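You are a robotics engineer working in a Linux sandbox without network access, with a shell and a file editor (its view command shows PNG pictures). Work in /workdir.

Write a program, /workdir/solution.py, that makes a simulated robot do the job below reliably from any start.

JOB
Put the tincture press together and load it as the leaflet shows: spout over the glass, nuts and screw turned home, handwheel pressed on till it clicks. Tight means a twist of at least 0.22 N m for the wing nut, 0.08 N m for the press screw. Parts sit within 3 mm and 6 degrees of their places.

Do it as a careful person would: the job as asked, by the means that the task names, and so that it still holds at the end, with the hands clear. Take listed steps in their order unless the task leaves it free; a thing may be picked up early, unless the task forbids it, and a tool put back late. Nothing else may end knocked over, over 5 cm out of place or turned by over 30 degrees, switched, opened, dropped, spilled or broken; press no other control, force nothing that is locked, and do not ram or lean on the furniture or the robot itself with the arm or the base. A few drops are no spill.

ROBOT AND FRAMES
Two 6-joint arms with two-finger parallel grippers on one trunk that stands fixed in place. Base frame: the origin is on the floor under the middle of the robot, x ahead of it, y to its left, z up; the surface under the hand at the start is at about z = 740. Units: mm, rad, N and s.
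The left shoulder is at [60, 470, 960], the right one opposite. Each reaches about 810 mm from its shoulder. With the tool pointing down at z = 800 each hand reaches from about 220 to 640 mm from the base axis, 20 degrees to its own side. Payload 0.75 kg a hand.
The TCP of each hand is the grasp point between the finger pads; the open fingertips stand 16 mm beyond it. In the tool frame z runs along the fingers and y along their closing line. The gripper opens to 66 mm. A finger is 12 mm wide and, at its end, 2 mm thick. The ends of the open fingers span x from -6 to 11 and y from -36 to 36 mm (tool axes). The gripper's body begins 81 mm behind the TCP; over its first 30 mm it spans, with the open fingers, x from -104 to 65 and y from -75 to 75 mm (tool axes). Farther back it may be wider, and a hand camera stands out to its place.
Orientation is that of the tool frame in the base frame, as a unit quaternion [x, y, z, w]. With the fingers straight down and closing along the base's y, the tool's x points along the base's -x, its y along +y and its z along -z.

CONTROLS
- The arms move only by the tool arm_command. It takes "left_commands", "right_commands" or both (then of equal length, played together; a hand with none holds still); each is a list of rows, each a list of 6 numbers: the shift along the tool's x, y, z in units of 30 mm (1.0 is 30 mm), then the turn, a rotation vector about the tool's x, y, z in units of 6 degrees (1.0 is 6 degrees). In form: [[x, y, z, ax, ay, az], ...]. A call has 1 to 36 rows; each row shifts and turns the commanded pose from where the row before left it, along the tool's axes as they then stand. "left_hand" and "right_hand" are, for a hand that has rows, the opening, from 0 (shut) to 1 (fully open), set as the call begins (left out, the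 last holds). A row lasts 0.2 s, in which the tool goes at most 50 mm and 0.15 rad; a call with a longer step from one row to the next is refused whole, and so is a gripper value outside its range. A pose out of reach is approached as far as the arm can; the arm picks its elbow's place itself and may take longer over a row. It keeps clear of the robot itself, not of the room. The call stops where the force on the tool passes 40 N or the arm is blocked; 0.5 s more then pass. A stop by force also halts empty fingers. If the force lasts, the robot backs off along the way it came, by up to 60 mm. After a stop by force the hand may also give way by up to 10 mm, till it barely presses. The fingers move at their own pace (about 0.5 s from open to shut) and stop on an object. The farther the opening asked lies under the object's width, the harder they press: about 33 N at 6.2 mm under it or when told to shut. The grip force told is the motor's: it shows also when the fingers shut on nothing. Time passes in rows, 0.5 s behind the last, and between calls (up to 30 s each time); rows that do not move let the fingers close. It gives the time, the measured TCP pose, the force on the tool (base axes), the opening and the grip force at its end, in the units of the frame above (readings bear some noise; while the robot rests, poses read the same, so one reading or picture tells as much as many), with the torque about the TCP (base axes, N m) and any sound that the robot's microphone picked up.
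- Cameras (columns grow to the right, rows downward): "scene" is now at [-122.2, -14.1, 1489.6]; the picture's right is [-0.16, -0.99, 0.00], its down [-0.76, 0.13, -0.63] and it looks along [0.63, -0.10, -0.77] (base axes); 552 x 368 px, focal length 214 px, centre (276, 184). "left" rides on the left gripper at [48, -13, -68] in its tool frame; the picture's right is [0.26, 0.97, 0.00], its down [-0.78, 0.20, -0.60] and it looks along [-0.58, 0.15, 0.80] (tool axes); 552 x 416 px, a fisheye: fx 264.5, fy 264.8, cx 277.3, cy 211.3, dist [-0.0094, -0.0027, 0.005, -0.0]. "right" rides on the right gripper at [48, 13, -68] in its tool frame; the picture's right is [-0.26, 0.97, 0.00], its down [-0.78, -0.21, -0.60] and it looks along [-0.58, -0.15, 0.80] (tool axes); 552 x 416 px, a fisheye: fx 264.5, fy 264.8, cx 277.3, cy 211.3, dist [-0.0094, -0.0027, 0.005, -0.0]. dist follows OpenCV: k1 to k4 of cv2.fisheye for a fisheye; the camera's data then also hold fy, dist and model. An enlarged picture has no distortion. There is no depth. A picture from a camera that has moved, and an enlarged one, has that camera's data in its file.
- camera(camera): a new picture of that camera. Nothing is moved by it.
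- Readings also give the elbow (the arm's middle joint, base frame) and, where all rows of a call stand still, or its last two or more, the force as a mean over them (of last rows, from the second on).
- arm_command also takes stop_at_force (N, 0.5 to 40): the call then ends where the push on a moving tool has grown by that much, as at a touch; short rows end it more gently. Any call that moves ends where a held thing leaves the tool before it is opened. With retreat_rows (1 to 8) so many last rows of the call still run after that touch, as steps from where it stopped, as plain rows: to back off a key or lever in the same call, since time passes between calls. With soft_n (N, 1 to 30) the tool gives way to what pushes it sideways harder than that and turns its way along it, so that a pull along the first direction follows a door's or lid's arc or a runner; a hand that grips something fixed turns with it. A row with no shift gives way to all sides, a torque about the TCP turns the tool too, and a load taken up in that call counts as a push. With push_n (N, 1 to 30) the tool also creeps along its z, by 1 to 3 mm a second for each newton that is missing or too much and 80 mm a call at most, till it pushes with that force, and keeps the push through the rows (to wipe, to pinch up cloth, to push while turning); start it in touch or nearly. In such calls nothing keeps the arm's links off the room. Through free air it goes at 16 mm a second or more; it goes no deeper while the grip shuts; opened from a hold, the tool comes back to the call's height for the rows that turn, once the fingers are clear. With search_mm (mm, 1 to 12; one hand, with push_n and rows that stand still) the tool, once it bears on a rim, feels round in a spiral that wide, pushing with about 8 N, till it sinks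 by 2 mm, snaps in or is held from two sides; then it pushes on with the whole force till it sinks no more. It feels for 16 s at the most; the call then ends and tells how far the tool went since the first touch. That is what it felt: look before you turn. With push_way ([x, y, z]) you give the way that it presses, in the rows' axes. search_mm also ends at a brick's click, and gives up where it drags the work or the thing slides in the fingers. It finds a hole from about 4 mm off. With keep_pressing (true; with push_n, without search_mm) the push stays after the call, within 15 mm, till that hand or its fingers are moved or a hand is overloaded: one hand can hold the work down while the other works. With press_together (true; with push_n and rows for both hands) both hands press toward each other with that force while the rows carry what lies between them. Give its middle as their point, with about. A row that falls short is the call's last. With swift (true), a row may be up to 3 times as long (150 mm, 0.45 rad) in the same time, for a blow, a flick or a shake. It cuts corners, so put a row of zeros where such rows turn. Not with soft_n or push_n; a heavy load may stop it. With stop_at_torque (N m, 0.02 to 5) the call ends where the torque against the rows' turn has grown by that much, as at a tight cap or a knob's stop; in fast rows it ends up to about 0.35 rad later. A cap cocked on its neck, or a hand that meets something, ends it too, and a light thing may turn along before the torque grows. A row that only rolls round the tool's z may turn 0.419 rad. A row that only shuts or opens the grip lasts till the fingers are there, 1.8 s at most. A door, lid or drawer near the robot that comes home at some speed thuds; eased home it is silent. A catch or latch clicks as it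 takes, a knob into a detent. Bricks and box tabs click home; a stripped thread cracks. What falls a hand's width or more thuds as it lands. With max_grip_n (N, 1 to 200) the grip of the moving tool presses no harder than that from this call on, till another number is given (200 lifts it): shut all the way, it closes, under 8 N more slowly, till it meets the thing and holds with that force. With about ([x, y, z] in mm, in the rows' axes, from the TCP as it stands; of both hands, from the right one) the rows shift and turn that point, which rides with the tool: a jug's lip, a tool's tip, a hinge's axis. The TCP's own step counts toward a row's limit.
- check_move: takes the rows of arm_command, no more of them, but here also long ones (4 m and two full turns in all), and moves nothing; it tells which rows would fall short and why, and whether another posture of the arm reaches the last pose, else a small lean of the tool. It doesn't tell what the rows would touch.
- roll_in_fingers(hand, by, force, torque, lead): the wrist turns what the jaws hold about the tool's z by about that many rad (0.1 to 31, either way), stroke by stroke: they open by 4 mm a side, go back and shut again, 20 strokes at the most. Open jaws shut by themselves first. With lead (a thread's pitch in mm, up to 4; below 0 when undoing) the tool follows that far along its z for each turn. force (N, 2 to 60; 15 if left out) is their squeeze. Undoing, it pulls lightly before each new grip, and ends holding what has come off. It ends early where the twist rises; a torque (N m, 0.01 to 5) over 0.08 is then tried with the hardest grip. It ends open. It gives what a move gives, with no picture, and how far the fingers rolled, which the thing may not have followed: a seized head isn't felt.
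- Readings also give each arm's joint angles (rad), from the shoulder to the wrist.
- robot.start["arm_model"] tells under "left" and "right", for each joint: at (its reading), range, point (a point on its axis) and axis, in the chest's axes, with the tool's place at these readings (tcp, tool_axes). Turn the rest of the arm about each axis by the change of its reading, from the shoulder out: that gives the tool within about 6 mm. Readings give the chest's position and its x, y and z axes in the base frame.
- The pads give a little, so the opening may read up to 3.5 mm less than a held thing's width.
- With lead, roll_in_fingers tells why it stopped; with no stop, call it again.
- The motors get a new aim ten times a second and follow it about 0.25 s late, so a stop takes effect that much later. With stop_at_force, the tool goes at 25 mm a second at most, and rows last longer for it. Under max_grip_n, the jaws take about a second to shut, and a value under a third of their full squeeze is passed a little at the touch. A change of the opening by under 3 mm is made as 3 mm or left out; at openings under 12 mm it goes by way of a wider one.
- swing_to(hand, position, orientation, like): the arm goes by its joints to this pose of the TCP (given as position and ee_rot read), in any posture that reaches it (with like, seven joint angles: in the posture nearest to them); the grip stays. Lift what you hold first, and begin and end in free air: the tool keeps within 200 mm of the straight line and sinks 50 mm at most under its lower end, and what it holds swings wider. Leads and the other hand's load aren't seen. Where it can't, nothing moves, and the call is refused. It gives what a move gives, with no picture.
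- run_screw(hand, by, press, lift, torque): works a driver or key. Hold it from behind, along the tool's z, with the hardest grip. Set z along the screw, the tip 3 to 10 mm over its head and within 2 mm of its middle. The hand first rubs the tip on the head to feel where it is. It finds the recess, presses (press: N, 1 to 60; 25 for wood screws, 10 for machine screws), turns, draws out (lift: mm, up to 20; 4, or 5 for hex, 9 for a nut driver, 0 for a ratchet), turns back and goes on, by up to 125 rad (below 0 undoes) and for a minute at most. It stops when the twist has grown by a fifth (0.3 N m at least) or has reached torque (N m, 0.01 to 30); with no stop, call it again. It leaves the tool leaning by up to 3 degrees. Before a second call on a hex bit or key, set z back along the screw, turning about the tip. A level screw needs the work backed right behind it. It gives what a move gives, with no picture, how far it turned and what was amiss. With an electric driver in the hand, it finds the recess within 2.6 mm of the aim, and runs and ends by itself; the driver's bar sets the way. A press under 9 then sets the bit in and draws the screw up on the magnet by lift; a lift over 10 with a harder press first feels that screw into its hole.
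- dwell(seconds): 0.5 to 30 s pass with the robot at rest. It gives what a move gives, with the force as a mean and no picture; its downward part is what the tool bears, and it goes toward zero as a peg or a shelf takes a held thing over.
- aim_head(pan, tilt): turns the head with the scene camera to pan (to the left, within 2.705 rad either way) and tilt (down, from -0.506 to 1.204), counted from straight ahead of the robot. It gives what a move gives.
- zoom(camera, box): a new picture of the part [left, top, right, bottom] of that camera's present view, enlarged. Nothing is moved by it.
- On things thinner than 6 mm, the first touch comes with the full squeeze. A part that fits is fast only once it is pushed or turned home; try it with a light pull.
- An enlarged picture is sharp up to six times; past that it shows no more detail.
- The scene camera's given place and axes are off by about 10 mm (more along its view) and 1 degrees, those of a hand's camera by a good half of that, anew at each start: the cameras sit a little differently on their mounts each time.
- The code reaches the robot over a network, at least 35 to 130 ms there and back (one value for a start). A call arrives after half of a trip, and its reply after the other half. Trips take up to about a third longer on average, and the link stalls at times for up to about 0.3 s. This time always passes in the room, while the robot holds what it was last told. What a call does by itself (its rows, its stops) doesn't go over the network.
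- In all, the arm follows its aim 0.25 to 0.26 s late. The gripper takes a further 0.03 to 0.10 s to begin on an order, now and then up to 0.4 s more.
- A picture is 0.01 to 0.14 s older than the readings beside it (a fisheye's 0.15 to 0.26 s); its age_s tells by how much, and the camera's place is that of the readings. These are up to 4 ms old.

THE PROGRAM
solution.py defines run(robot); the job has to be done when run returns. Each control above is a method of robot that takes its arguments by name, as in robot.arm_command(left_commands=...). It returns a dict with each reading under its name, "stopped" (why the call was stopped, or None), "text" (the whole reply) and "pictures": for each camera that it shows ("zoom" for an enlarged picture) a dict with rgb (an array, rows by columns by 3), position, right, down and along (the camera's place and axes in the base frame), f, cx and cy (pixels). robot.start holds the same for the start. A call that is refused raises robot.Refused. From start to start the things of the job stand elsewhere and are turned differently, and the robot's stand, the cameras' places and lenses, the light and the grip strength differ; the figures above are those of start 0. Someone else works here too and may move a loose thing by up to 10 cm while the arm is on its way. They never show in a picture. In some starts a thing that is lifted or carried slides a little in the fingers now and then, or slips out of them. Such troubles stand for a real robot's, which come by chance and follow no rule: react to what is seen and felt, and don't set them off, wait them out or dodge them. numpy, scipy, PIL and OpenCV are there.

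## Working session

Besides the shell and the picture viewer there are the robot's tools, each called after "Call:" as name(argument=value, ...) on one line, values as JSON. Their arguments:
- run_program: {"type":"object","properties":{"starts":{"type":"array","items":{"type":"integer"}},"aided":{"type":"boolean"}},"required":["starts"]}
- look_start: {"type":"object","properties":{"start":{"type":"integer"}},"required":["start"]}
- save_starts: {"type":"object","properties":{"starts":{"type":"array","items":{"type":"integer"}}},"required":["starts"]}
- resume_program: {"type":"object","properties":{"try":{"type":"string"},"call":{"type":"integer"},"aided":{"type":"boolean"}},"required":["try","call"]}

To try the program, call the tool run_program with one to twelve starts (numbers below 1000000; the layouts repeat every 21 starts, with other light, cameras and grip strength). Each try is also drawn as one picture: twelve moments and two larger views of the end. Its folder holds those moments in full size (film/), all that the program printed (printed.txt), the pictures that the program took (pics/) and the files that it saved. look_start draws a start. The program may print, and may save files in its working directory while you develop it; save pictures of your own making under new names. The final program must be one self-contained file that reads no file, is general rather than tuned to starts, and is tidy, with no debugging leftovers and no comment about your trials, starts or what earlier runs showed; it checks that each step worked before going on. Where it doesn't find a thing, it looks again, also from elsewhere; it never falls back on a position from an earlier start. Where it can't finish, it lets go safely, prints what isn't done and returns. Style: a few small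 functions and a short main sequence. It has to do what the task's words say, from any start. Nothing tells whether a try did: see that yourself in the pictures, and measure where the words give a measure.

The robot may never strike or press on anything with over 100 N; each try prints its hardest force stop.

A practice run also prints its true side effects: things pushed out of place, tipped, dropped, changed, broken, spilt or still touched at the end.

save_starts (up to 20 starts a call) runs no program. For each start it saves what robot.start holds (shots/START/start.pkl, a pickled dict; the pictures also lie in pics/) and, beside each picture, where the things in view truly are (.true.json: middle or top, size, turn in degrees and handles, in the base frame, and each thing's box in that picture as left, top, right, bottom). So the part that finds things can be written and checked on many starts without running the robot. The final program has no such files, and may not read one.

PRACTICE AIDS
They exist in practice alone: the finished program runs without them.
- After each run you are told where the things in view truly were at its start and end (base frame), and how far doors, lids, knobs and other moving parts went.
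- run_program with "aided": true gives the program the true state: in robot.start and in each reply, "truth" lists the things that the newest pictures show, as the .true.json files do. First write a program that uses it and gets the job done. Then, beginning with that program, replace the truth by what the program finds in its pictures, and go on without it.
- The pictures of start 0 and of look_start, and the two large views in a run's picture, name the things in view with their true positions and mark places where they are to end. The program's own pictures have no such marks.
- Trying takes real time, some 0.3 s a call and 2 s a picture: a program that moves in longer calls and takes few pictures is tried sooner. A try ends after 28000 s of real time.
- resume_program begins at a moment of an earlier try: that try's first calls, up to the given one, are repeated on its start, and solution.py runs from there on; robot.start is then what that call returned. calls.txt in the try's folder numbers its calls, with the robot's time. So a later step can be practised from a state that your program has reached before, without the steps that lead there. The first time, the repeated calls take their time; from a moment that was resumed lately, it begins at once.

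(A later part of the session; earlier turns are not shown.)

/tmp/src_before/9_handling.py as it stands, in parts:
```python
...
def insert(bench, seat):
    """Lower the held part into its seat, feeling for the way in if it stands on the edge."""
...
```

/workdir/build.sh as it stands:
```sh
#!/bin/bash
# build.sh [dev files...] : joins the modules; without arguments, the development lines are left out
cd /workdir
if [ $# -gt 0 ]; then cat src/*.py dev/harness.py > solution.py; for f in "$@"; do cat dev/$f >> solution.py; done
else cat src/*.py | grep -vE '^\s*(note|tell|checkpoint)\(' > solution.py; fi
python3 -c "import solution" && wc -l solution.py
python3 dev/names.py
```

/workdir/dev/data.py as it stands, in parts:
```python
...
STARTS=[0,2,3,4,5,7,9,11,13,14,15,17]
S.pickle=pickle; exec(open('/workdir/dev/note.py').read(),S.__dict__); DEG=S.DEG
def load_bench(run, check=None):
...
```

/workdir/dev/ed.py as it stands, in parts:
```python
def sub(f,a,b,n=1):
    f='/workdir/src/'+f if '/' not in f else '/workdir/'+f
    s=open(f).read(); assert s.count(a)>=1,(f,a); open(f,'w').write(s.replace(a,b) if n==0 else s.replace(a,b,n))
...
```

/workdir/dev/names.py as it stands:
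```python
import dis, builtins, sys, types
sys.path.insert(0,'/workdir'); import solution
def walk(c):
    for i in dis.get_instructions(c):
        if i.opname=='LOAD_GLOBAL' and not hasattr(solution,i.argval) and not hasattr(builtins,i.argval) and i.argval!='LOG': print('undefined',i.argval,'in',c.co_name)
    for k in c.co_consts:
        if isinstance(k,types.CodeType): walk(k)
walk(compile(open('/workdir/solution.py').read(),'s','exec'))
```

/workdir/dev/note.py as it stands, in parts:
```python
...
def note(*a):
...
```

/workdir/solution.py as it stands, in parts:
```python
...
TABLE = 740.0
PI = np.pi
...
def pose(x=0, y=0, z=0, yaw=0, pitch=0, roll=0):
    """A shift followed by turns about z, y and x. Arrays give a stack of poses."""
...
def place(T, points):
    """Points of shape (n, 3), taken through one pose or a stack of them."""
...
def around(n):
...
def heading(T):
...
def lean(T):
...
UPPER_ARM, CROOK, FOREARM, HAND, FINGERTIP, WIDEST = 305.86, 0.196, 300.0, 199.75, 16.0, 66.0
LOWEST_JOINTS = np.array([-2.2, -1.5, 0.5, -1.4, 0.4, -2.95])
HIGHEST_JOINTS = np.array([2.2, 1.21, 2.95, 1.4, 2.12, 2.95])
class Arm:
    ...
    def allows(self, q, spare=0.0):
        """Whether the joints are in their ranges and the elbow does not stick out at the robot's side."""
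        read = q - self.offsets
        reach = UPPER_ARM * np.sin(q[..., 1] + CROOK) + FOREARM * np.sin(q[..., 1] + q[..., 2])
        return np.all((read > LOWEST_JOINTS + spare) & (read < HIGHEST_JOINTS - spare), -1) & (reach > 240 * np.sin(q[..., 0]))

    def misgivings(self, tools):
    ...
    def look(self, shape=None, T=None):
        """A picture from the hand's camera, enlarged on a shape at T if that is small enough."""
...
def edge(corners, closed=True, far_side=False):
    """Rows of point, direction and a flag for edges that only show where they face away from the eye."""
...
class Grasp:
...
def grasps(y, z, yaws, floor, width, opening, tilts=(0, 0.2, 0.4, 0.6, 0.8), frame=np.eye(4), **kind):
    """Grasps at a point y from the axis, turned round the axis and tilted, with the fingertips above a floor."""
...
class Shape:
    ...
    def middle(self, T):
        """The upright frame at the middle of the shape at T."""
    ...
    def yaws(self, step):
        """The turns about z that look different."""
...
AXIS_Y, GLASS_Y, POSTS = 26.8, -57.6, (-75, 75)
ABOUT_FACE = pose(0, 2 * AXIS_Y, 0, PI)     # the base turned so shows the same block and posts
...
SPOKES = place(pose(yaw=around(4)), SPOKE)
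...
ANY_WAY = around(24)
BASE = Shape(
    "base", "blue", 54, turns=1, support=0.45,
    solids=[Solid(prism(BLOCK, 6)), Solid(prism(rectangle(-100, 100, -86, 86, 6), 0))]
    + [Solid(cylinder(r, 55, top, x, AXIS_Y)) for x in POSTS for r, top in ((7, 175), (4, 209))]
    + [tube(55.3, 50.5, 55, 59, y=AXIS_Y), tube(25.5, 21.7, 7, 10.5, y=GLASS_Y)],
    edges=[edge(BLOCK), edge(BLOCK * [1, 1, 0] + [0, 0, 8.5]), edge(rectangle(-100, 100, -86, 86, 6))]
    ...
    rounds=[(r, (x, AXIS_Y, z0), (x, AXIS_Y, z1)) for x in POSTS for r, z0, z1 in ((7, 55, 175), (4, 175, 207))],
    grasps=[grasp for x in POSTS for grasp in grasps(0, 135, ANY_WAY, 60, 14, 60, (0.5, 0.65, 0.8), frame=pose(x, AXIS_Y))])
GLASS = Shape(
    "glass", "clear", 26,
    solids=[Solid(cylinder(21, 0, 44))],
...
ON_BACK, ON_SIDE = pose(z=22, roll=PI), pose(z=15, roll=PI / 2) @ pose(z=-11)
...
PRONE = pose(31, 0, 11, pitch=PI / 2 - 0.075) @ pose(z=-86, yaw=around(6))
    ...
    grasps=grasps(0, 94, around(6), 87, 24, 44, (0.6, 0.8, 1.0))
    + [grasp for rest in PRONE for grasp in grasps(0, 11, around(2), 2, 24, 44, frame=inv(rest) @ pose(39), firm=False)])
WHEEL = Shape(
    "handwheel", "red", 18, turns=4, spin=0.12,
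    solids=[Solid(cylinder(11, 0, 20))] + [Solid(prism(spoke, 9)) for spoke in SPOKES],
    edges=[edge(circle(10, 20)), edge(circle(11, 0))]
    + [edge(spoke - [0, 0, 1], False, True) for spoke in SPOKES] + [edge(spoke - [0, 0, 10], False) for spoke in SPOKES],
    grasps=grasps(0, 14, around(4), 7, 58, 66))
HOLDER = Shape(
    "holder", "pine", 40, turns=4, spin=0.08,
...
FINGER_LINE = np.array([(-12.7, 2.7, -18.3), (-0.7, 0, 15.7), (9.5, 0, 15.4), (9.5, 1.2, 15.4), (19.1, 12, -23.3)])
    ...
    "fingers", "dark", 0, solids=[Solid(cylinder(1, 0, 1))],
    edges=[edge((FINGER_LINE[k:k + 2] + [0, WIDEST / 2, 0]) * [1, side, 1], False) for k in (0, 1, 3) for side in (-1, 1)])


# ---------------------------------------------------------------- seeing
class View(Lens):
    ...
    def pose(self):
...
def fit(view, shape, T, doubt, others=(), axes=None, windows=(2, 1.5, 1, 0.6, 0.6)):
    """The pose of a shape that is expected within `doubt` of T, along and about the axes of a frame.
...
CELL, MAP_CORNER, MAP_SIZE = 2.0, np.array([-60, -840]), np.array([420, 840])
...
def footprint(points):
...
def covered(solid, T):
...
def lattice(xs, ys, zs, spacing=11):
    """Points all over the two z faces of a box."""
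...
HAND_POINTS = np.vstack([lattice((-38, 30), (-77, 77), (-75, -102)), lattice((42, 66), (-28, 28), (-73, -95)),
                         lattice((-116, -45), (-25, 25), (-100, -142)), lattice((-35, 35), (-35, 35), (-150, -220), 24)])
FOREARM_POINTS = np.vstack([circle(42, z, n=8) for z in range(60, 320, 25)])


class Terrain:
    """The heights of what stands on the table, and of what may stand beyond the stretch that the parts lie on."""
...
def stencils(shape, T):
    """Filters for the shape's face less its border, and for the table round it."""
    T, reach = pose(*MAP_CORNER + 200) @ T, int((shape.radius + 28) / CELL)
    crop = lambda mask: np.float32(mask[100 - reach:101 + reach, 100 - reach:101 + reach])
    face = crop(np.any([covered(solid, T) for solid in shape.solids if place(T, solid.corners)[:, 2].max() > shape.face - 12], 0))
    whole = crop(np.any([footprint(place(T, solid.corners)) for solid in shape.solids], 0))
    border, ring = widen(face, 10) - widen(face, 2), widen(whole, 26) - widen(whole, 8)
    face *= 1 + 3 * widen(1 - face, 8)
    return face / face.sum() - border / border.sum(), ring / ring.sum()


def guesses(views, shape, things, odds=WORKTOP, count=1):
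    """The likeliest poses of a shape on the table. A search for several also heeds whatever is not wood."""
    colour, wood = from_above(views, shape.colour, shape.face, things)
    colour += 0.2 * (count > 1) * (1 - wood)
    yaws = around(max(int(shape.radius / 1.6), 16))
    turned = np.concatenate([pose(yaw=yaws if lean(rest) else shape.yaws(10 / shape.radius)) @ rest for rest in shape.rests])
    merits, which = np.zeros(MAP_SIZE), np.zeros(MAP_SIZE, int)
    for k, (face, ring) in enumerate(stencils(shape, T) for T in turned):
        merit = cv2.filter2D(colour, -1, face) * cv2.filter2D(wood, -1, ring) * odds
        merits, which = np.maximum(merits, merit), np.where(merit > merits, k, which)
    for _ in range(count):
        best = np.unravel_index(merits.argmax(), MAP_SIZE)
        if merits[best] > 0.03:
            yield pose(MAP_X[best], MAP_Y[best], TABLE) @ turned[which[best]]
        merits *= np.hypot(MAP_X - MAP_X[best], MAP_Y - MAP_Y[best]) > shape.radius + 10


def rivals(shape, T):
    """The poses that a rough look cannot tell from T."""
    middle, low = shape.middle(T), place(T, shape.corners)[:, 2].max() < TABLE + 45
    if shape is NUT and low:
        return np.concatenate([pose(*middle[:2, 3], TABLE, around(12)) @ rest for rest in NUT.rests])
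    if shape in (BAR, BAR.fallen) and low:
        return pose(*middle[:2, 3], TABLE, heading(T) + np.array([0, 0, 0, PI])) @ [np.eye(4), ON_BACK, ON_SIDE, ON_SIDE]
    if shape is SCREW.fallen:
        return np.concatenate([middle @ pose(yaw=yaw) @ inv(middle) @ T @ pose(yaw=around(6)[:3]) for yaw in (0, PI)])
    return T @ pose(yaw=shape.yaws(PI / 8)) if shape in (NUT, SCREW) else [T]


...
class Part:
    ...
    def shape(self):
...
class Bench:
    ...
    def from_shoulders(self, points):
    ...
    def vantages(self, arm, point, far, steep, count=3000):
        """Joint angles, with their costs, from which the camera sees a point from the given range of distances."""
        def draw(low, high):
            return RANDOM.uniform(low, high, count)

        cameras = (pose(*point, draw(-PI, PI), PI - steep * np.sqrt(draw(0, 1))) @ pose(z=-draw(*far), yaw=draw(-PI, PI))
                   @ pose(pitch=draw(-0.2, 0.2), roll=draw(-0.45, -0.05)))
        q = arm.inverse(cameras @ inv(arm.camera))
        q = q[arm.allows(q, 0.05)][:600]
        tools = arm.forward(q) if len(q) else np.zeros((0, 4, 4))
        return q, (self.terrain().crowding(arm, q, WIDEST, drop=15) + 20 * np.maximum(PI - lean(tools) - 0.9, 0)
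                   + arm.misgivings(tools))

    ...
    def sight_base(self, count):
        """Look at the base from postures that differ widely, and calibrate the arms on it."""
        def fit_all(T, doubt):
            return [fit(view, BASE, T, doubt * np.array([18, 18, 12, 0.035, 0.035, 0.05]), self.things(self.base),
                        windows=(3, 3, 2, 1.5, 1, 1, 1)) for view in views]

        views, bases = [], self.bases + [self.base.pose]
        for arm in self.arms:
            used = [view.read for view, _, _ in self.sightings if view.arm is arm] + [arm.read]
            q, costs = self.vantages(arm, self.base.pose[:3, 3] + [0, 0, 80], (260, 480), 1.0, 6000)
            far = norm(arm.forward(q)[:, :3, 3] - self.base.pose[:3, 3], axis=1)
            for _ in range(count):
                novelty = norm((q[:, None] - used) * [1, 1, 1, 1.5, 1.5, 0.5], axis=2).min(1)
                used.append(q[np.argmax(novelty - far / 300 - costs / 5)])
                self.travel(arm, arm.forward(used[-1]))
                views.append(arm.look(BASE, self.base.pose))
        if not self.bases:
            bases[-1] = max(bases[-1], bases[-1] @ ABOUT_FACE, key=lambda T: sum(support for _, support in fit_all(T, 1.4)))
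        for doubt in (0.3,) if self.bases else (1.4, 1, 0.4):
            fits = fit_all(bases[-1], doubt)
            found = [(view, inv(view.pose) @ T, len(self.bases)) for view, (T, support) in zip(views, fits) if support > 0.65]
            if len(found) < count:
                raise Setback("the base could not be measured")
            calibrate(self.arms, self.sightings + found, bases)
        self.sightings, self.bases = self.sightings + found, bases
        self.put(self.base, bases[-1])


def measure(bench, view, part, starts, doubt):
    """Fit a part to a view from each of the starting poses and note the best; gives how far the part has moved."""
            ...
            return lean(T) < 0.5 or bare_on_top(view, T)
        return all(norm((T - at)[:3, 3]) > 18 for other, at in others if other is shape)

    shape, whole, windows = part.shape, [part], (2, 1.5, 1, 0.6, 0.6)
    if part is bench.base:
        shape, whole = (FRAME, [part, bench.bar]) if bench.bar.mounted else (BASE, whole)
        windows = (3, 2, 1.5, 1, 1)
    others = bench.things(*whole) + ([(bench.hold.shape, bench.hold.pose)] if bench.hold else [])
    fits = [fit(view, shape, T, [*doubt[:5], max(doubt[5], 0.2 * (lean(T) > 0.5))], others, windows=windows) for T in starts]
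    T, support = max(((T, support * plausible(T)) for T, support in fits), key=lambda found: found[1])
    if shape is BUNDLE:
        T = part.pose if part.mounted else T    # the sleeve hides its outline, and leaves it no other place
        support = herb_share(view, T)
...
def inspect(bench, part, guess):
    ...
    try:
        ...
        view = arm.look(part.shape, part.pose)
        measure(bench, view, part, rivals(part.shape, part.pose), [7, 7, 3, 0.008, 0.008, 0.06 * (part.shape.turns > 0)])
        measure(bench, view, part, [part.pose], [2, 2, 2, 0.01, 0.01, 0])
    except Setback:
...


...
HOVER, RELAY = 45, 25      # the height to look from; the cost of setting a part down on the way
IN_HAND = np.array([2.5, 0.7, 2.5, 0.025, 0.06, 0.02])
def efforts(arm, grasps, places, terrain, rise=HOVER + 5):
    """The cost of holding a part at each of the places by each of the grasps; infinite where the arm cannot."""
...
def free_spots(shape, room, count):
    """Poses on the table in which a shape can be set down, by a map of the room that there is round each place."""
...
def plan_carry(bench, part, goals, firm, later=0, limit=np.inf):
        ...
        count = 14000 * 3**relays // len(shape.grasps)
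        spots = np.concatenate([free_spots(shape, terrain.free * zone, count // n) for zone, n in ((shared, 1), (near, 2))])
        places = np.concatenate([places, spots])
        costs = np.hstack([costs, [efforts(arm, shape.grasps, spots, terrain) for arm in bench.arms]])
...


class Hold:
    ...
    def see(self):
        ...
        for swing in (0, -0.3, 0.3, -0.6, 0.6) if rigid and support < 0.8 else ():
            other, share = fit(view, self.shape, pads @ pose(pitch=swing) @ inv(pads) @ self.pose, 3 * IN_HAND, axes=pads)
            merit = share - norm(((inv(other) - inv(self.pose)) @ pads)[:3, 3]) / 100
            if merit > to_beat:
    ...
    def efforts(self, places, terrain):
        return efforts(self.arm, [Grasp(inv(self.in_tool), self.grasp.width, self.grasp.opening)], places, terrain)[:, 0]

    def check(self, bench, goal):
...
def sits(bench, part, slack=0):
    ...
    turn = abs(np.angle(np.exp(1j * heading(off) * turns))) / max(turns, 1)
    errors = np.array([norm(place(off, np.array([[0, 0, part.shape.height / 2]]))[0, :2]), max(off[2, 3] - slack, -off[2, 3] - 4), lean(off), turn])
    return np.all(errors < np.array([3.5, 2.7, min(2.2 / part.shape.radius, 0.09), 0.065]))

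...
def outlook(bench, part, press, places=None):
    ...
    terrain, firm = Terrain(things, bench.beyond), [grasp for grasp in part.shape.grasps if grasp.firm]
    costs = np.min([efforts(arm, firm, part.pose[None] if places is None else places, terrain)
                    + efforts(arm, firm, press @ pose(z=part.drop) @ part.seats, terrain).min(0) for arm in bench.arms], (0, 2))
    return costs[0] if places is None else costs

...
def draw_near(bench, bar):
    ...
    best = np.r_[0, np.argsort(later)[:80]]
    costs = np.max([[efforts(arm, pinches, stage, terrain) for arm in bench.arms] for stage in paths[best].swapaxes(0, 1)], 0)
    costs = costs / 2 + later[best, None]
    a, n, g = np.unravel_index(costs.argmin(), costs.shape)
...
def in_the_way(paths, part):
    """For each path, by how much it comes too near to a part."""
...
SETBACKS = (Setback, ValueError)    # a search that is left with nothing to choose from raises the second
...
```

```bash
cd /workdir; cat src/9s_base.py src/9t_threads.py src/9z_main.py
```

```text
# ---------------------------------------------------------------- sliding the base within reach

WORKED_AT = np.array([(0, AXIS_Y, 0), (POSTS[0], AXIS_Y, 0), (POSTS[1], AXIS_Y, 0), (0, GLASS_Y, 0)])
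UPRIGHT_REACH = np.array([525, 540, 540, 575])      # of a hand that points down at each of those points
BALANCE, SPREAD = np.array([0, 15, 0]), 85          # the middle and the radius of the base's friction on the table


@dataclass(eq=False)
class Pull:
    """A straight pull at one of the posts, and the poses that the base passes through."""
    cost: float
    arm: Arm
    post: np.ndarray
    shift: np.ndarray
    path: np.ndarray


def track(bases, point):
    return place(bases, point[None])[..., 0, :2]


def shortfall(bench, bases):
    """For each pose of the base, by how much the arms fall short of the work on it."""
    far = bench.from_shoulders(place(bases, WORKED_AT))
    screw = np.maximum(far[..., 0, :] - 650, bench.from_shoulders(bench.screw.pose[:3, 3]) - 700).min(-1)
    return np.maximum((far.min(-1) - UPRIGHT_REACH).max(-1), screw)


def slides(start, post, shifts, count=12):
    """The poses that the base passes through, trailing like a cart, as its post is pulled by each of the shifts."""
    yaws, lever = [np.full(len(shifts), heading(start))], complex(*(post - BALANCE)[:2])
    for _ in range(count):
        across = np.imag(np.conj(lever * np.exp(1j * yaws[-1])) * (shifts @ [1, 1j]))
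        yaws.append(yaws[-1] + across / count / (SPREAD**2 + abs(lever) ** 2))
    line = track(start, post) + shifts[:, None] * np.linspace(0, 1, count + 1)[:, None]
    return pose(line[..., 0], line[..., 1], TABLE, np.transpose(yaws)) @ pose(*-post)


def gaps(paths, part):
    """How far the base's foot keeps from a part at each pose of the paths."""
    outline = np.vstack([part.shape.corners[::2], part.shape.edges[::8, :3]])
    return (abs(place(inv(paths) @ part.pose, outline)[..., :2]) - [100, 86]).max(-1).min(-1)


def margins(bench, bases):
    """How far the base's foot keeps inside the table's edge at each of the poses."""
    return bench.inside[cells(place(bases, rectangle(-100, 100, -86, 86, 0)))].min(-1)


def in_the_way(paths, part):
    """For each path, by how much it comes too near to a part."""
    gap = gaps(paths, part)
    return (np.minimum(gap[..., :1] - 3 + 2.5 * np.arange(gap.shape[-1]), 22) - gap).max(-1).clip(0, None)


def strain(arm, post, paths):
    """What each path asks of an arm, which is weak about its shoulder's upright axis."""
    out, runs = (track(paths, post) - arm.shoulder[:2]) @ [1, 1j], np.diff(track(paths, BALANCE) @ [1, 1j])
    drags = runs / np.hypot(abs(runs), SPREAD * np.diff(np.unwrap(heading(paths))))
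    lever = abs(np.imag(np.conj(out[:, 1:]) * drags)).max(1) * 1.1**arm.stalls
    return np.where((lever < 425) & (abs(out).max(1) < 790), 0.6 * np.maximum(lever - 330, 0), np.inf)


def pulls(bench, start, slack):
    """The pulls that spare the holder, keep to the table and end at most `slack` short of the arms' reach."""
    for post in WORKED_AT[1:3]:
        shifts = np.transpose(mesh(np.arange(220, 640, 20), np.arange(-360, 420, 20))) - track(start, post)
        paths = slides(start, post, shifts)
        keep = (norm(shifts, axis=1) > 15) & (shortfall(bench, paths[:, -1]) < slack)
        if not keep.any():
            continue
        shifts, paths = shifts[keep], paths[keep]
        gap, margin = gaps(paths, bench.holder), margins(bench, paths)
        safe = np.all((gap >= np.minimum(gap[:, :1] - 0.5, 10)) & (margin >= np.minimum(margin[:, :1], -10)), 1)
        pushed = shifts @ unit(start[:2, :3] @ post) < -0.85 * norm(shifts, axis=1)     # it may then swing either way
        costs = (RELAY + 0.03 * norm(shifts, axis=1) + 10 * abs(heading(inv(start) @ paths[:, -1])) + 40 * pushed
                 + 3 * in_the_way(paths, bench.holder) + 2 * np.maximum(25 - margin[:, -1], 0))
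        for arm in bench.arms:
            totals = np.where(safe, costs + strain(arm, post, paths), np.inf)
            yield from (Pull(totals[n], arm, post, shifts[n], paths[n]) for n in np.flatnonzero(totals < np.inf))


def rated(bench, courses):
    """Each course of pulls with its cost, that of clearing its way and that of working where it ends."""
    if not courses:
        return []
    paths = np.array([np.concatenate([pull.path for pull in course]) for course in courses])
    short, centre = shortfall(bench, paths[:, -1]), bench.from_shoulders(track(paths[:, -1], WORKED_AT[0]))
    costs = 2 * np.maximum(short + 28, 0) + 300 * (short > -5) + [sum(pull.cost for pull in course) for course in courses]
    for part in bench.parts:
        stretch = 0.15 * (np.maximum(centre - 560, 0) + np.maximum(bench.from_shoulders(part.pose[:3, 3]) - 560, 0)).min(1)
        costs += 3 * stretch if part is bench.screw else np.where(in_the_way(paths, part), RELAY, np.minimum(stretch, RELAY))
    return sorted(zip(costs, courses), key=lambda option: option[0])


def post_grasp(bench, pull):
    """The cost and the grasp with which the arm keeps the most room all through a pull."""
    grips = np.split(np.array(BASE.grasps), 2)[int(pull.post[0] > 0)]
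    fixed = [(HOLDER, bench.holder.pose), (SCREW, bench.screw.pose)]
    costs = np.max([efforts(pull.arm, grips, pose(*share * pull.shift) @ pull.path[:1], Terrain([(BASE, T)] + fixed, bench.beyond))[0]
                    for share, T in zip((0, 0.5, 1), pull.path[::6])], 0)
    return costs.min(), grips[costs.argmin()]


def plan_slide(bench):
    """The best course of one or two pulls."""
    options = rated(bench, [[pull] for pull in pulls(bench, bench.base.pose, np.inf)])
    stops = {(*(first.path[-1, :2, 3] // 60), heading(first.path[-1]) // 0.8): first for _, (first,) in options[::-1]}
    for first in stops.values():
        options += rated(bench, [[first, pull] for pull in pulls(bench, first.path[-1], -5)])[:3]
    best, grasp_cost = (np.inf, None), lru_cache(None)(lambda pull: post_grasp(bench, pull)[0])
    for cost, course in sorted(options, key=lambda option: option[0])[:200]:
        if cost + 15 > best[0]:
            break
        cost, end = cost + sum(map(grasp_cost, course)), course[-1].path[-1]
        if cost < best[0] and (shortfall(bench, end) > 0 or outlook(bench, bench.screw, end) < 60):
            best = cost, course
            note("slide", "%.0f" % cost, *[(p.arm.name[0], "%.0f+%.0f" % (p.cost, grasp_cost(p)), p.shift.round().tolist()) for p in course], end[:2, 3], "turn %.0f" % (57.3 * heading(inv(bench.base.pose) @ end)), "short %.0f" % shortfall(bench, end))
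    if best[1] is None:
        raise Setback("no hand can slide the base within reach")
    return best[1]


def clear_way(bench, path):
    """Move the parts that lie in the base's path, or that no hand could take to the press at its end."""
    one, other = (part for part in bench.parts if part.shape is NUT)
    if (one.pose - other.pose)[1, 3] * (path[-1] @ (one.seat - other.seat))[1, 3] < 0:
        one.seat, other.seat = other.seat, one.seat
    swept = [(BASE, T) for T in path] + [(FRAME, path[-1])]
    for part in bench.parts:
        staying = np.inf if in_the_way(path, part) else min(outlook(bench, part, path[-1]), 100)
        if staying > 60 and part is not bench.screw:
            make_room(bench, part, swept, path[-1])
            set_aside(bench, part, swept, path[-1], staying)


def slide(bench, pull):
    """Pull the base by a post; stop short if it is about to leave the table or to push something."""
    base, arm, post, grasp = bench.base, pull.arm, pull.post, post_grasp(bench, pull)[1]
    from_tool = (base.pose @ (pose(*post) - grasp.tool))[:2, 3]
    pushed = [part for part in bench.parts if part is not bench.screw and in_the_way(pull.path, part)]

    def safe(ahead):
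        guess = slides(base.pose, post, np.array([arm.tool[:2, 3] + from_tool - track(base.pose, post)]))[0, -1]
        T, support = fit(arm.look(), BASE, guess, [6, 6, 3, 0.02, 0.02, 0.1], axes=guess @ pose(*post), windows=(3, 2, 1.5))
        base.pose = pose(*T[:2, 3], TABLE, heading(T)) if support > BASE.support else guess
        step = slides(base.pose, post, ahead[None])[0, ::12]
        now, then = np.transpose([margins(bench, step) + 25]
                                 + [gaps(step, part) for part in bench.everything[1:] if part not in pushed])
        note("track", "%.2f" % support, untwist(inv(guess) @ T) * DEG, now.min().round(), then.min().round())
        return np.all(then > np.minimum(now - 1, 4))

    drag(bench, arm, base, grasp, pull.shift, safe)
    for part in bench.everything:
        part.lost = part is base or part in pushed or gaps(base.pose, part) < 10
    find_lost(bench)
    note("SLID", untwist(inv(pull.path[-1]) @ bench.base.pose) * DEG, "short %.0f" % shortfall(bench, bench.base.pose), "margin", margins(bench, base.pose))


def bring_base_near(bench):
    """Slide the base to where upright hands reach its studs and its screw."""
    for _ in range(10):
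        if shortfall(bench, bench.base.pose) <= 0 and outlook(bench, bench.screw, bench.base.pose) < 90:
            bench.sight_base(3)
            return clear_way(bench, bench.base.pose[None])
        course = plan_slide(bench)
        clear_way(bench, np.concatenate([pull.path for pull in course]))
        checkpoint(bench, "slide")
        slide(bench, course[0])
    raise Setback("the base does not come within reach")

# ---------------------------------------------------------------- turning and pressing

def take_upright(bench, arms, part, grasps):
    """Bring one of the hands straight down round a part, with room for its wrist to roll both ways."""
    grasps = [grasp for grasp in grasps if lean(grasp.tool) > PI - 0.01]
    tools = part.pose @ np.array([grasp.tool for grasp in grasps])
    costs = np.array([efforts(arm, grasps, part.pose[None], bench.terrain(part), 25)[0]
                      + 20 * abs(arm.side * arm.inverse(tools)[:, 5] + 0.8) for arm in arms])
    if not np.isfinite(costs.min()):
        raise Setback(f"no hand can turn the {part.shape.name}")
    a, g = np.unravel_index(costs.argmin(), costs.shape)
    approach(bench, arms[a], part, grasps[g])
    return arms[a], grasps[g]


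def tighten(arm, wanted, angle):
    """Turn on in small steps; whether the wrist's reading rose well past the wanted twist or stayed past it."""
    felt = [0, 0]
    for _ in range(int(angle / 0.02)):
        arm.send(np.vstack([arm.roll(0.02), np.zeros((2, 6))]))
        tell(arm, np.eye(4), "more")
        felt.append(arm.torque)
        if max(np.mean(felt[-3:]), felt[-1] - 0.08) >= wanted:
            return True
    return False


def run_down(bench, arm, part, grasp):
    """Turn a part down its thread in half turns, following its lead, until it bears; gives the wrist's friction."""
    friction = [0.1]
    for stroke in range(int(2 * part.drop / part.pitch) + 8):
        angle, to_go = max(2 - arm.side * arm.plan[5], 0.1), (part.pose - bench.base.pose @ part.seat)[2, 3]
        depth, share = np.clip(angle / (2 * PI) * part.pitch + (stroke == 0), 0, max(to_go, 0)), np.linspace(0, 1, 9)
        rows = arm.rows(arm.inverse(arm.planned @ pose(z=share * depth, yaw=share * angle)), turn=0.14)
        stopped = not arm.send(np.vstack([np.zeros(6), rows]), 0, stop_at_torque=0.15)
        tell(arm, bench.base.pose @ part.seat @ grasp.tool, "turn %d" % stroke)
        bears = stopped and tighten(arm, 0.15 + np.median(friction), 0.4)
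        part.pose = part.pose @ pose(z=-to_go if bears else -depth, yaw=heading(inv(part.pose) @ arm.tool @ inv(grasp.tool)))
        if bears:
            return np.median(friction)
        if abs(arm.gap - grasp.width) > 5:
            part.lost = True
            raise Setback(f"the {part.shape.name} has slipped between the fingers")
        arm.send(np.vstack([np.zeros(6), arm.roll(-PI)]), grasp.opening)
        friction.append(abs(arm.torque))
        if apart(arm.tool, arm.planned) > 1.5:
            arm.settle(arm.planned)
    raise Setback(f"the {part.shape.name} does not come tight")


def turn_home(bench, part):
    """Screw a part tight. A nut's wings slip between the pads at a high twist, so it is finished by its hub."""
    on_axis = [Grasp(pose(*-grasp.tool[:2, 3]) @ grasp.tool, grasp.width, grasp.opening)
               for grasp in part.shape.grasps if grasp.firm]
    arm, grasp = take_upright(bench, bench.arms, part, on_axis)
    friction = run_down(bench, arm, part, grasp)
    if part.shape is NUT:
        release(arm, grasp.opening)
        arm, grasp = take_upright(bench, [arm], part, grasps(0, 8, around(2), 2.5, 17, 40))
        arm.grip(0)
        if not tighten(arm, part.twist + 0.2 + friction, 1.8):
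            part.lost = True
            raise Setback("the wing nut is not tight")
    release(arm, grasp.opening)
    locate(bench, arm, bench.base)
    locate(bench, arm, part, turned=True)


def read_square(bench):
    """Turn the handwheel's seat to the screw's square, once two looks in a row agree on it."""
    screw, wheel = bench.screw, bench.wheel
    for _ in range(4):
        before = screw.pose
        if inspect(bench, screw, before) and np.cos(4 * heading(inv(before) @ screw.pose)) > 0.85:
            wheel.seat = pose(*wheel.seat[:3, 3], heading(inv(bench.base.pose) @ screw.pose))
            return
        bench.shun()
    raise Setback("the screw's square cannot be made out")


def press_home(bench, part):
    """Press on the handwheel's hub with the shut fingertips until it clicks."""
    tips = grasps(0, part.shape.height, ANY_WAY, part.shape.height, 0, 0, (0, 0.15))
    costs = np.array([efforts(arm, tips, part.pose[None], bench.terrain(part), 25)[0] for arm in bench.arms])
    a, g = np.unravel_index(costs.argmin(), costs.shape)
    arm, tool = bench.arms[a], tips[g].tool
    bench.travel(arm, pose(z=25) @ part.pose @ tool)
    locate(bench, arm, part)
    arm.grip(0)
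    arm.settle(pose(z=8) @ part.pose @ tool, 1.5)
    arm.glide(part.pose @ tool, 5)
    for force in (18, 24, 30, 30):
        if not any(hand.heard_snap for hand in bench.arms) and norm((arm.tool - part.pose @ tool)[:3, 3]) < 6:
            arm.push(force)
            tell(arm, part.pose @ tool, "press %d" % force)
    release(arm, 0)
    arm.grip(WIDEST)
    if not any(hand.heard_snap for hand in bench.arms):
        raise Setback("the handwheel does not click")


# ---------------------------------------------------------------- the job

TRIES = 10
SETBACKS = (Setback, ValueError)    # a search that is left with nothing to choose from raises the second


def mount(bench, part):
    """Put one part on the press and make it fast, from whatever state it is in."""
    if part is bench.wheel and not part.mounted:
        read_square(bench)
        for arm in bench.arms:
            arm.heard_snap = False
    slack = part.drop + 3 if part.pitch or part is bench.wheel else 0
    if not seated(bench, part, slack):
        put_on(bench, part)
        if not seated(bench, part, slack):
            raise Setback(f"the {part.shape.name} did not go into its place")
    part.mounted = True
    checkpoint(bench, part.shape.name + " on")
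    if part.pitch:
        turn_home(bench, part)
    if part is bench.wheel:
        press_home(bench, part)
    if slack and not seated(bench, part):
        raise Setback(f"the {part.shape.name} is not home")
    part.pose = bench.base.pose @ pose(*part.seat[:3, 3], heading(inv(bench.base.pose) @ part.pose))


def free_hands(bench):
    """Put back what is still held, and lift the open fingers off whatever they are at."""
    for _ in range(3):
        if bench.hold and bench.hold.arm.gap > max(bench.hold.grasp.width - 15, 1.5):
            with suppress(*SETBACKS):
                put_aside(bench)
    if bench.hold:
        hold, bench.hold = bench.hold, None
        hold.part.pose = pose(*(hold.pose - hold.origin)[:2, 3]) @ hold.origin
    for arm in bench.arms:
        if arm.tool[2, 3] < TABLE + 270:
            release(arm, arm.gap + 8, 50)
        arm.grip(WIDEST)


def persist(bench, step, *arguments):
    """Do a step; after a setback, free the hands, find what is lost and try again."""
    for attempt in range(TRIES):
        try:
            if attempt:
                free_hands(bench)
            if step is not survey:
                find_lost(bench)
            return step(bench, *arguments)
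        except SETBACKS as setback:
            note("SETBACK", setback, "" if isinstance(setback, Setback) else __import__("traceback").format_exc())
            bench.shun()
            if attempt == TRIES - 1:
                raise


def run(robot):
    bench = Bench(robot)
    to_mount = list(bench.parts)
    try:
        persist(bench, survey)
        checkpoint(bench, "surveyed")
        persist(bench, bring_base_near)
        while to_mount:
            checkpoint(bench, "step%d" % (13 - len(to_mount)))
            persist(bench, mount, to_mount[0])
            to_mount.pop(0)
    except SETBACKS as setback:
        print(f"Stopped: {setback}. Not mounted:", ", ".join(part.shape.name for part in to_mount))
        with suppress(*SETBACKS):
            free_hands(bench)
    for arm in bench.arms:
        with suppress(*SETBACKS):
            bench.park(arm)
```

```bash
cd /workdir; cp -r src /tmp/src_pre_tidy; cat dev/ed.py; cat > /tmp/tidy.py <<'EOF'
import sys; sys.path.insert(0,'/workdir/dev')
def sub(f, a, b):
    p='/workdir/src/'+f+'.py'; s=open(p).read()
    assert s.count(a)==1, (f, a, s.count(a))
    open(p,'w').write(s.replace(a,b))
sub('2_arm', '''        return np.all((read > LOWEST_JOINTS + spare) & (read < HIGHEST_JOINTS - spare), -1) & (reach > 240 * np.sin(q[..., 0]))
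''','''        in_range = np.all((read > LOWEST_JOINTS + spare) & (read < HIGHEST_JOINTS - spare), -1)
        return in_range & (reach > 240 * np.sin(q[..., 0]))
''')
sub('4_shapes','''    grasps=[grasp for x in POSTS for grasp in grasps(0, 135, ANY_WAY, 60, 14, 60, (0.5, 0.65, 0.8), frame=pose(x, AXIS_Y))])
''','''    grasps=[grasp for x in POSTS
            for grasp in grasps(0, 135, ANY_WAY, 60, 14, 60, (0.5, 0.65, 0.8), frame=pose(x, AXIS_Y))])
''')
sub('4_shapes','''    + [grasp for rest in PRONE for grasp in grasps(0, 11, around(2), 2, 24, 44, frame=inv(rest) @ pose(39), firm=False)])
''','''    + [grasp for rest in PRONE
       for grasp in grasps(0, 11, around(2), 2, 24, 44, frame=inv(rest) @ pose(39), firm=False)])
''')
sub('4_shapes','''    + [edge(spoke - [0, 0, 1], False, True) for spoke in SPOKES] + [edge(spoke - [0, 0, 10], False) for spoke in SPOKES],
''','''    + [edge(spoke - [0, 0, 1], False, True) for spoke in SPOKES]
    + [edge(spoke - [0, 0, 10], False) for spoke in SPOKES],
''')
sub('4_shapes','''    edges=[edge((FINGER_LINE[k:k + 2] + [0, WIDEST / 2, 0]) * [1, side, 1], False) for k in (0, 1, 3) for side in (-1, 1)])
''','''    edges=[edge((FINGER_LINE[k:k + 2] + [0, WIDEST / 2, 0]) * [1, side, 1], False)
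           for k in (0, 1, 3) for side in (-1, 1)])
''')
sub('6_room','''                         lattice((-116, -45), (-25, 25), (-100, -142)), lattice((-35, 35), (-35, 35), (-150, -220), 24)])
''','''                         lattice((-116, -45), (-25, 25), (-100, -142)),
                         lattice((-35, 35), (-35, 35), (-150, -220), 24)])
''')
sub('7_finding','''    T, reach = pose(*MAP_CORNER + 200) @ T, int((shape.radius + 28) / CELL)
    crop = lambda mask: np.float32(mask[100 - reach:101 + reach, 100 - reach:101 + reach])
    face = crop(np.any([covered(solid, T) for solid in shape.solids if place(T, solid.corners)[:, 2].max() > shape.face - 12], 0))
    whole = crop(np.any([footprint(place(T, solid.corners)) for solid in shape.solids], 0))
''','''    def joined(masks):
        return np.float32(np.any(masks, 0)[100 - reach:101 + reach, 100 - reach:101 + reach])

    T, reach = pose(*MAP_CORNER + 200) @ T, int((shape.radius + 28) / CELL)
    tall = [solid for solid in shape.solids if place(T, solid.corners)[:, 2].max() > shape.face - 12]
    face = joined([covered(solid, T) for solid in tall])
    whole = joined([footprint(place(T, solid.corners)) for solid in shape.solids])
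''')
sub('7_finding','''    turned = np.concatenate([pose(yaw=yaws if lean(rest) else shape.yaws(10 / shape.radius)) @ rest for rest in shape.rests])
''','''    turned = np.concatenate([pose(yaw=yaws if lean(rest) else shape.yaws(10 / shape.radius)) @ rest
                             for rest in shape.rests])
''')
sub('7_finding','''        return pose(*middle[:2, 3], TABLE, heading(T) + np.array([0, 0, 0, PI])) @ [np.eye(4), ON_BACK, ON_SIDE, ON_SIDE]
''','''        return pose(*middle[:2, 3], TABLE, heading(T)) @ [np.eye(4), ON_BACK, ON_SIDE, pose(yaw=PI) @ ON_SIDE]
''')
sub('8_bench','''        cameras = (pose(*point, draw(-PI, PI), PI - steep * np.sqrt(draw(0, 1))) @ pose(z=-draw(*far), yaw=draw(-PI, PI))
                   @ pose(pitch=draw(-0.2, 0.2), roll=draw(-0.45, -0.05)))
''','''        cameras = (pose(*point, draw(-PI, PI), PI - steep * np.sqrt(draw(0, 1)))
                   @ pose(z=-draw(*far), yaw=draw(-PI, PI)) @ pose(pitch=draw(-0.2, 0.2), roll=draw(-0.45, -0.05)))
''')
sub('8_bench','''            bases[-1] = max(bases[-1], bases[-1] @ ABOUT_FACE, key=lambda T: sum(support for _, support in fit_all(T, 1.4)))
''','''            both_ways = bases[-1], bases[-1] @ ABOUT_FACE
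            bases[-1] = max(both_ways, key=lambda T: sum(support for _, support in fit_all(T, 1.4)))
''')
sub('8_bench','''            found = [(view, inv(view.pose) @ T, len(self.bases)) for view, (T, support) in zip(views, fits) if support > 0.65]
''','''            found = [(view, inv(view.pose) @ T, len(self.bases))
                     for view, (T, support) in zip(views, fits) if support > 0.65]
''')
sub('8_bench','''    fits = [fit(view, shape, T, [*doubt[:5], max(doubt[5], 0.2 * (lean(T) > 0.5))], others, windows=windows) for T in starts]
''','''    fits = [fit(view, shape, T, [*doubt[:5], max(doubt[5], 0.2 * (lean(T) > 0.5))], others, windows=windows)
            for T in starts]
''')
sub('8_bench','''        measure(bench, view, part, rivals(part.shape, part.pose), [7, 7, 3, 0.008, 0.008, 0.06 * (part.shape.turns > 0)])
''','''        doubt = [7, 7, 3, 0.008, 0.008, 0.06 * (part.shape.turns > 0)]
        measure(bench, view, part, rivals(part.shape, part.pose), doubt)
''')
sub('9_handling','''        spots = np.concatenate([free_spots(shape, terrain.free * zone, count // n) for zone, n in ((shared, 1), (near, 2))])
''','''        spots = np.concatenate([free_spots(shape, terrain.free * shared, count),
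                                free_spots(shape, terrain.free * near, count // 2)])
''')
sub('9_handling','''            other, share = fit(view, self.shape, pads @ pose(pitch=swing) @ inv(pads) @ self.pose, 3 * IN_HAND, axes=pads)
''','''            swung = pads @ pose(pitch=swing) @ inv(pads) @ self.pose
            other, share = fit(view, self.shape, swung, 3 * IN_HAND, axes=pads)
''')
sub('9_handling','''        return efforts(self.arm, [Grasp(inv(self.in_tool), self.grasp.width, self.grasp.opening)], places, terrain)[:, 0]
''','''        as_held = Grasp(inv(self.in_tool), self.grasp.width, self.grasp.opening)
        return efforts(self.arm, [as_held], places, terrain)[:, 0]
''')
sub('9_handling','''    errors = np.array([norm(place(off, np.array([[0, 0, part.shape.height / 2]]))[0, :2]), max(off[2, 3] - slack, -off[2, 3] - 4), lean(off), turn])
''','''    errors = np.array([norm(part.shape.middle(off)[:2, 3]), max(off[2, 3] - slack, -off[2, 3] - 4), lean(off), turn])
''')
sub('9r_clearing','''    costs = np.min([efforts(arm, firm, part.pose[None] if places is None else places, terrain)
                    + efforts(arm, firm, press @ pose(z=part.drop) @ part.seats, terrain).min(0) for arm in bench.arms], (0, 2))
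''','''    starts, goals = part.pose[None] if places is None else places, press @ pose(z=part.drop) @ part.seats
    costs = np.min([efforts(arm, firm, starts, terrain) + efforts(arm, firm, goals, terrain).min(0)
                    for arm in bench.arms], (0, 2))
''')
sub('9r_clearing','''    costs = np.max([[efforts(arm, pinches, stage, terrain) for arm in bench.arms] for stage in paths[best].swapaxes(0, 1)], 0)
''','''    stages = paths[best].swapaxes(0, 1)
    costs = np.max([[efforts(arm, pinches, stage, terrain) for arm in bench.arms] for stage in stages], 0)
''')
sub('9s_base','''    costs = 2 * np.maximum(short + 28, 0) + 300 * (short > -5) + [sum(pull.cost for pull in course) for course in courses]
    for part in bench.parts:
        stretch = 0.15 * (np.maximum(centre - 560, 0) + np.maximum(bench.from_shoulders(part.pose[:3, 3]) - 560, 0)).min(1)
        costs += 3 * stretch if part is bench.screw else np.where(in_the_way(paths, part), RELAY, np.minimum(stretch, RELAY))
''','''    costs = np.array([sum(pull.cost for pull in course) for course in courses])
    costs += 2 * np.maximum(short + 28, 0) + 300 * (short > -5)
    for part in bench.parts:
        far = bench.from_shoulders(part.pose[:3, 3])
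        stretch = 0.15 * (np.maximum(centre - 560, 0) + np.maximum(far - 560, 0)).min(1)
        if part is bench.screw:
            costs += 3 * stretch
        else:
            costs += np.where(in_the_way(paths, part), RELAY, np.minimum(stretch, RELAY))
''')
sub('9s_base','''    costs = np.max([efforts(pull.arm, grips, pose(*share * pull.shift) @ pull.path[:1], Terrain([(BASE, T)] + fixed, bench.beyond))[0]
                    for share, T in zip((0, 0.5, 1), pull.path[::6])], 0)
''','''    terrains = (Terrain([(BASE, T)] + fixed, bench.beyond) for T in pull.path[::6])
    costs = np.max([efforts(pull.arm, grips, pose(*share * pull.shift) @ pull.path[:1], terrain)[0]
                    for share, terrain in zip((0, 0.5, 1), terrains)], 0)
''')
sub('9s_base','''        T, support = fit(arm.look(), BASE, guess, [6, 6, 3, 0.02, 0.02, 0.1], axes=guess @ pose(*post), windows=(3, 2, 1.5))
''','''        T, support = fit(arm.look(), BASE, guess, [6, 6, 3, 0.02, 0.02, 0.1],
                         axes=guess @ pose(*post), windows=(3, 2, 1.5))
''')
sub('9t_threads','''        part.pose = part.pose @ pose(z=-to_go if bears else -depth, yaw=heading(inv(part.pose) @ arm.tool @ inv(grasp.tool)))
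''','''        turned = heading(inv(part.pose) @ arm.tool @ inv(grasp.tool))
        part.pose = part.pose @ pose(z=-to_go if bears else -depth, yaw=turned)
''')
sub('9z_main','''        except SETBACKS as setback:
            note("SETBACK", setback, "" if isinstance(setback, Setback) else __import__("traceback").format_exc())
''','''        except SETBACKS:
            note("SETBACK", __import__("sys").exc_info()[1], "" if isinstance(__import__("sys").exc_info()[1], Setback) else __import__("traceback").format_exc())
''')
sub('9z_main','''    except SETBACKS as setback:
        print(f"Stopped: {setback}. Not mounted:", ", ".join(part.shape.name for part in to_mount))
        with suppress(*SETBACKS):
''','''    except Exception as trouble:
        note(__import__("traceback").format_exc())
        print(f"Stopped: {trouble}. Not mounted:", ", ".join(part.shape.name for part in to_mount))
        with suppress(*SETBACKS):
''')
EOF
python3 /tmp/tidy.py && ./build.sh && awk 'length>120{print FILENAME":"FNR": "length}' solution.py; grep -n -B3 '^# -----' solution.py | grep -vE '^\d*-$' | head -80; cat dev/harness.py dev/note.py dev/tell.py dev/all.py
```

```text
def sub(f,a,b,n=1):
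    f='/workdir/src/'+f if '/' not in f else '/workdir/'+f
    s=open(f).read(); assert s.count(a)>=1,(f,a); open(f,'w').write(s.replace(a,b) if n==0 else s.replace(a,b,n))
def cut(f,a,b,new):
    f='/workdir/src/'+f; s=open(f).read(); i=s.index(a); j=s.index(b,i) if b else len(s); open(f,'w').write(s[:i]+new+s[j:])
1953 solution.py
27-    """No way was found to carry a part."""
28-
29-
30:# ---------------------------------------------------------------- geometry
--
83-    return norm(np.r_[(A - B)[:3, 3] * [1, 1, 0.5], untwist(inv(A) @ B)[3:] * 40])
84-
85-
86:# ---------------------------------------------------------------- arms
--
278-    return np.stack([np.interp(wanted, marks, column) for column in path.T], -1)
279-
280-
281:# ---------------------------------------------------------------- cameras
--
302-        return np.all((pixels >= margin) & (pixels < self.size - 1 - margin), -1)
303-
304-
305:# ---------------------------------------------------------------- shapes
--
568-           for k in (0, 1, 3) for side in (-1, 1)])
569-
570-
571:# ---------------------------------------------------------------- seeing
--
722-    bases[:] = pose(x[24::3], x[25::3], TABLE, x[26::3])
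723-
724-
725:# ---------------------------------------------------------------- room to move
--
811-                break
812-        return best[1]
813-
814:# ---------------------------------------------------------------- finding things by their colour
--
927-    return T @ pose(yaw=shape.yaws(PI / 8)) if shape in (NUT, SCREW) else [T]
928-
929-
930:# ---------------------------------------------------------------- the bench
--
1226-        bench.mark_out()
1227-
1228-
1229:# ---------------------------------------------------------------- picking and placing
--
1482-    locate(bench, arm, part)
1483-
1484-
1485:# ---------------------------------------------------------------- making room
--
1604-
1605-
1606-
1607:# ---------------------------------------------------------------- sliding the base within reach
--
1778-        slide(bench, course[0])
1779-    raise Setback("the base does not come within reach")
1780-
1781:# ---------------------------------------------------------------- turning and pressing
--
1877-        raise Setback("the handwheel does not click")
1878-
1879-
1880:# ---------------------------------------------------------------- the job


# ================================================================ development harness
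import pickle, time, os, sys, resource
from PIL import Image
np.set_printoptions(precision=2, suppress=True, linewidth=220)
class Logged:
    def __init__(s, robot):
        s.r = robot; s.start = robot.start; s.Refused = robot.Refused; s.log = [('start', {}, s.slim(robot.start))]; s.truth = {}; s.note(robot.start)
    def slim(s, out):
        return {k: (v if k != 'pictures' else {c: {a: b for a, b in p.items() if a != 'rgb'} for c, p in v.items()}) for k, v in out.items()}
    def note(s, out):
        for t in out.get('truth') or []: s.truth[t['name']] = t
    def __getattr__(s, name):
        def call(**kw):
            out = getattr(s.r, name)(**kw); s.log.append((name, kw, s.slim(out))); s.note(out); return out
        return call
    def save(s): pickle.dump(s.log, open('log.pkl', 'wb'))

NOTES = []; CHECKS = {}; FIRST = [0]; DEG = np.array([1, 1, 1, 57.3, 57.3, 57.3])
def calls(): return FIRST[0] + len(LOG.log) - 1
def note(*a):
    NOTES.append(' '.join(str(np.round(x, 1)) if isinstance(x, np.ndarray) else str(x) for x in (calls(),) + a))
def snapshot(b):
    h = b.hold
    return dict(call=calls(), beyond=b.beyond.astype(np.float16)[::4, ::4], inside=b.inside.astype(np.float16)[::2, ::2], bases=list(b.bases), seat=b.wheel.seat, seats=[p.seat for p in b.parts], holder_shift=b.holder_shift.copy(),
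                sightings=[(b.arms.index(v.arm), v.read, v.in_tool, T, n) for v, T, n in b.sightings],
                arms=[{k: np.copy(v) for k, v in vars(a).items() if k in ('offsets', 'mount_error', 'sag', 'aim', 'plan', 'way', 'fingers_seen', 'heard_snap')} for a in b.arms],
                parts=[(p.pose, p.mounted, p.lost) for p in b.everything],
                hold=h and (b.arms.index(h.arm), b.parts.index(h.part), h.grasp.__dict__, h.in_tool, h.origin))
def restore(b, st):
    import types
    for a, d in zip(b.arms, st['arms']): vars(a).update(d)
    for p, (T, m, l) in zip(b.everything, st['parts']): p.pose, p.mounted, p.lost = T, m, l
    b.beyond = st['beyond'].astype(np.float32).repeat(4, 0).repeat(4, 1); b.bases = st['bases']; b.inside = st['inside'].astype(np.float32).repeat(2, 0).repeat(2, 1) if 'inside' in st else b.inside; b.wheel.seat = st['seat']; b.holder_shift = st.get('holder_shift', np.zeros(2))
    for p, T in zip(b.parts, st.get('seats', [])): p.seat = T
    b.sightings = [(types.SimpleNamespace(arm=b.arms[a], read=r, in_tool=i), T, n) for a, r, i, T, n in st['sightings']]
    if st['hold']:
        a, p, g, T, o = st['hold']; h = b.hold = Hold.__new__(Hold)
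        h.arm, h.part, h.grasp, h.shape, h.in_tool, h.origin = b.arms[a], b.parts[p], Grasp(**g), b.parts[p].shape, T, o
def checkpoint(b, name): CHECKS[name] = snapshot(b); note('CHECKPOINT', name)
def wrap(body, resume=None):
    """resume: (run folder, checkpoint name or None)"""
    def run(robot):
        global LOG
        t0 = time.time(); LOG = Logged(robot); origin = robot.start
        if resume:
            folder = '/workdir/runs/' + resume[0]
            whole = pickle.load(open(folder + '/state.pkl', 'rb')); st = whole['checks'][resume[1]] if resume[1] else whole
            FIRST[0] = st['call']; origin = whole['origin']
            now = LOG.start; LOG.start = origin; b = Bench(LOG); LOG.start = now
            for a in b.arms: a.take(now if 'left_position' in now else origin)
            restore(b, st)
        else: b = Bench(LOG)
        try: body(b)
        except Exception: import traceback; NOTES.append(traceback.format_exc()); print(NOTES[-1].splitlines()[-1])
        LOG.save(); open('notes.txt', 'w').write('\n'.join(NOTES) + '\n')
        pickle.dump(dict(snapshot(b), checks=CHECKS, origin=origin), open('state.pkl', 'wb'))
        print('real %d' % (time.time() - t0), sum('SETBACK' in n for n in NOTES), 'setbacks', resource.getrusage(0).ru_maxrss // 1000, 'MB')
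    return run
def tell(arm, goal, tag):
    t = arm.reply['text']; snd = [l for l in t.splitlines() if any(w in l.lower() for w in ('heard',))]
    note(tag, (arm.tool - goal)[:3, 3], 'roll %.3f aim %.3f' % (arm.side * arm.read[5], arm.side * arm.aim[5]), arm.force, 'tq %.2f' % arm.torque, 'gap', arm.gap, 't', arm.reply['time'], arm.reply['stopped'] or '', *snd)

plain_run, PlainBench = run, Bench
def whole(b):
    global Bench
    Bench = lambda robot: b
    plain_run(None)
def work(bench, first):
    if first < 2: persist(bench, bring_base_near)
    for n, part in list(enumerate(bench.parts))[max(first - 2, 0):]:
        checkpoint(bench, "step%d" % (n + 2)); persist(bench, mount, part)
    for arm in bench.arms: bench.park(arm)
run = wrap(whole)grep: warning: stray \ before d
```

```bash
cd /workdir; python3 - <<'EOF'
import glob
fs=sorted(glob.glob('src/*.py'))
for f in fs:
    s=open(f).read().strip('\n')+'\n'
    if f!=fs[-1]: s+='\n\n'
    open(f,'w').write(s)
EOF
./build.sh && ./build.sh note.py tell.py all.py
```

```text
1953 solution.py
2055 solution.py
```

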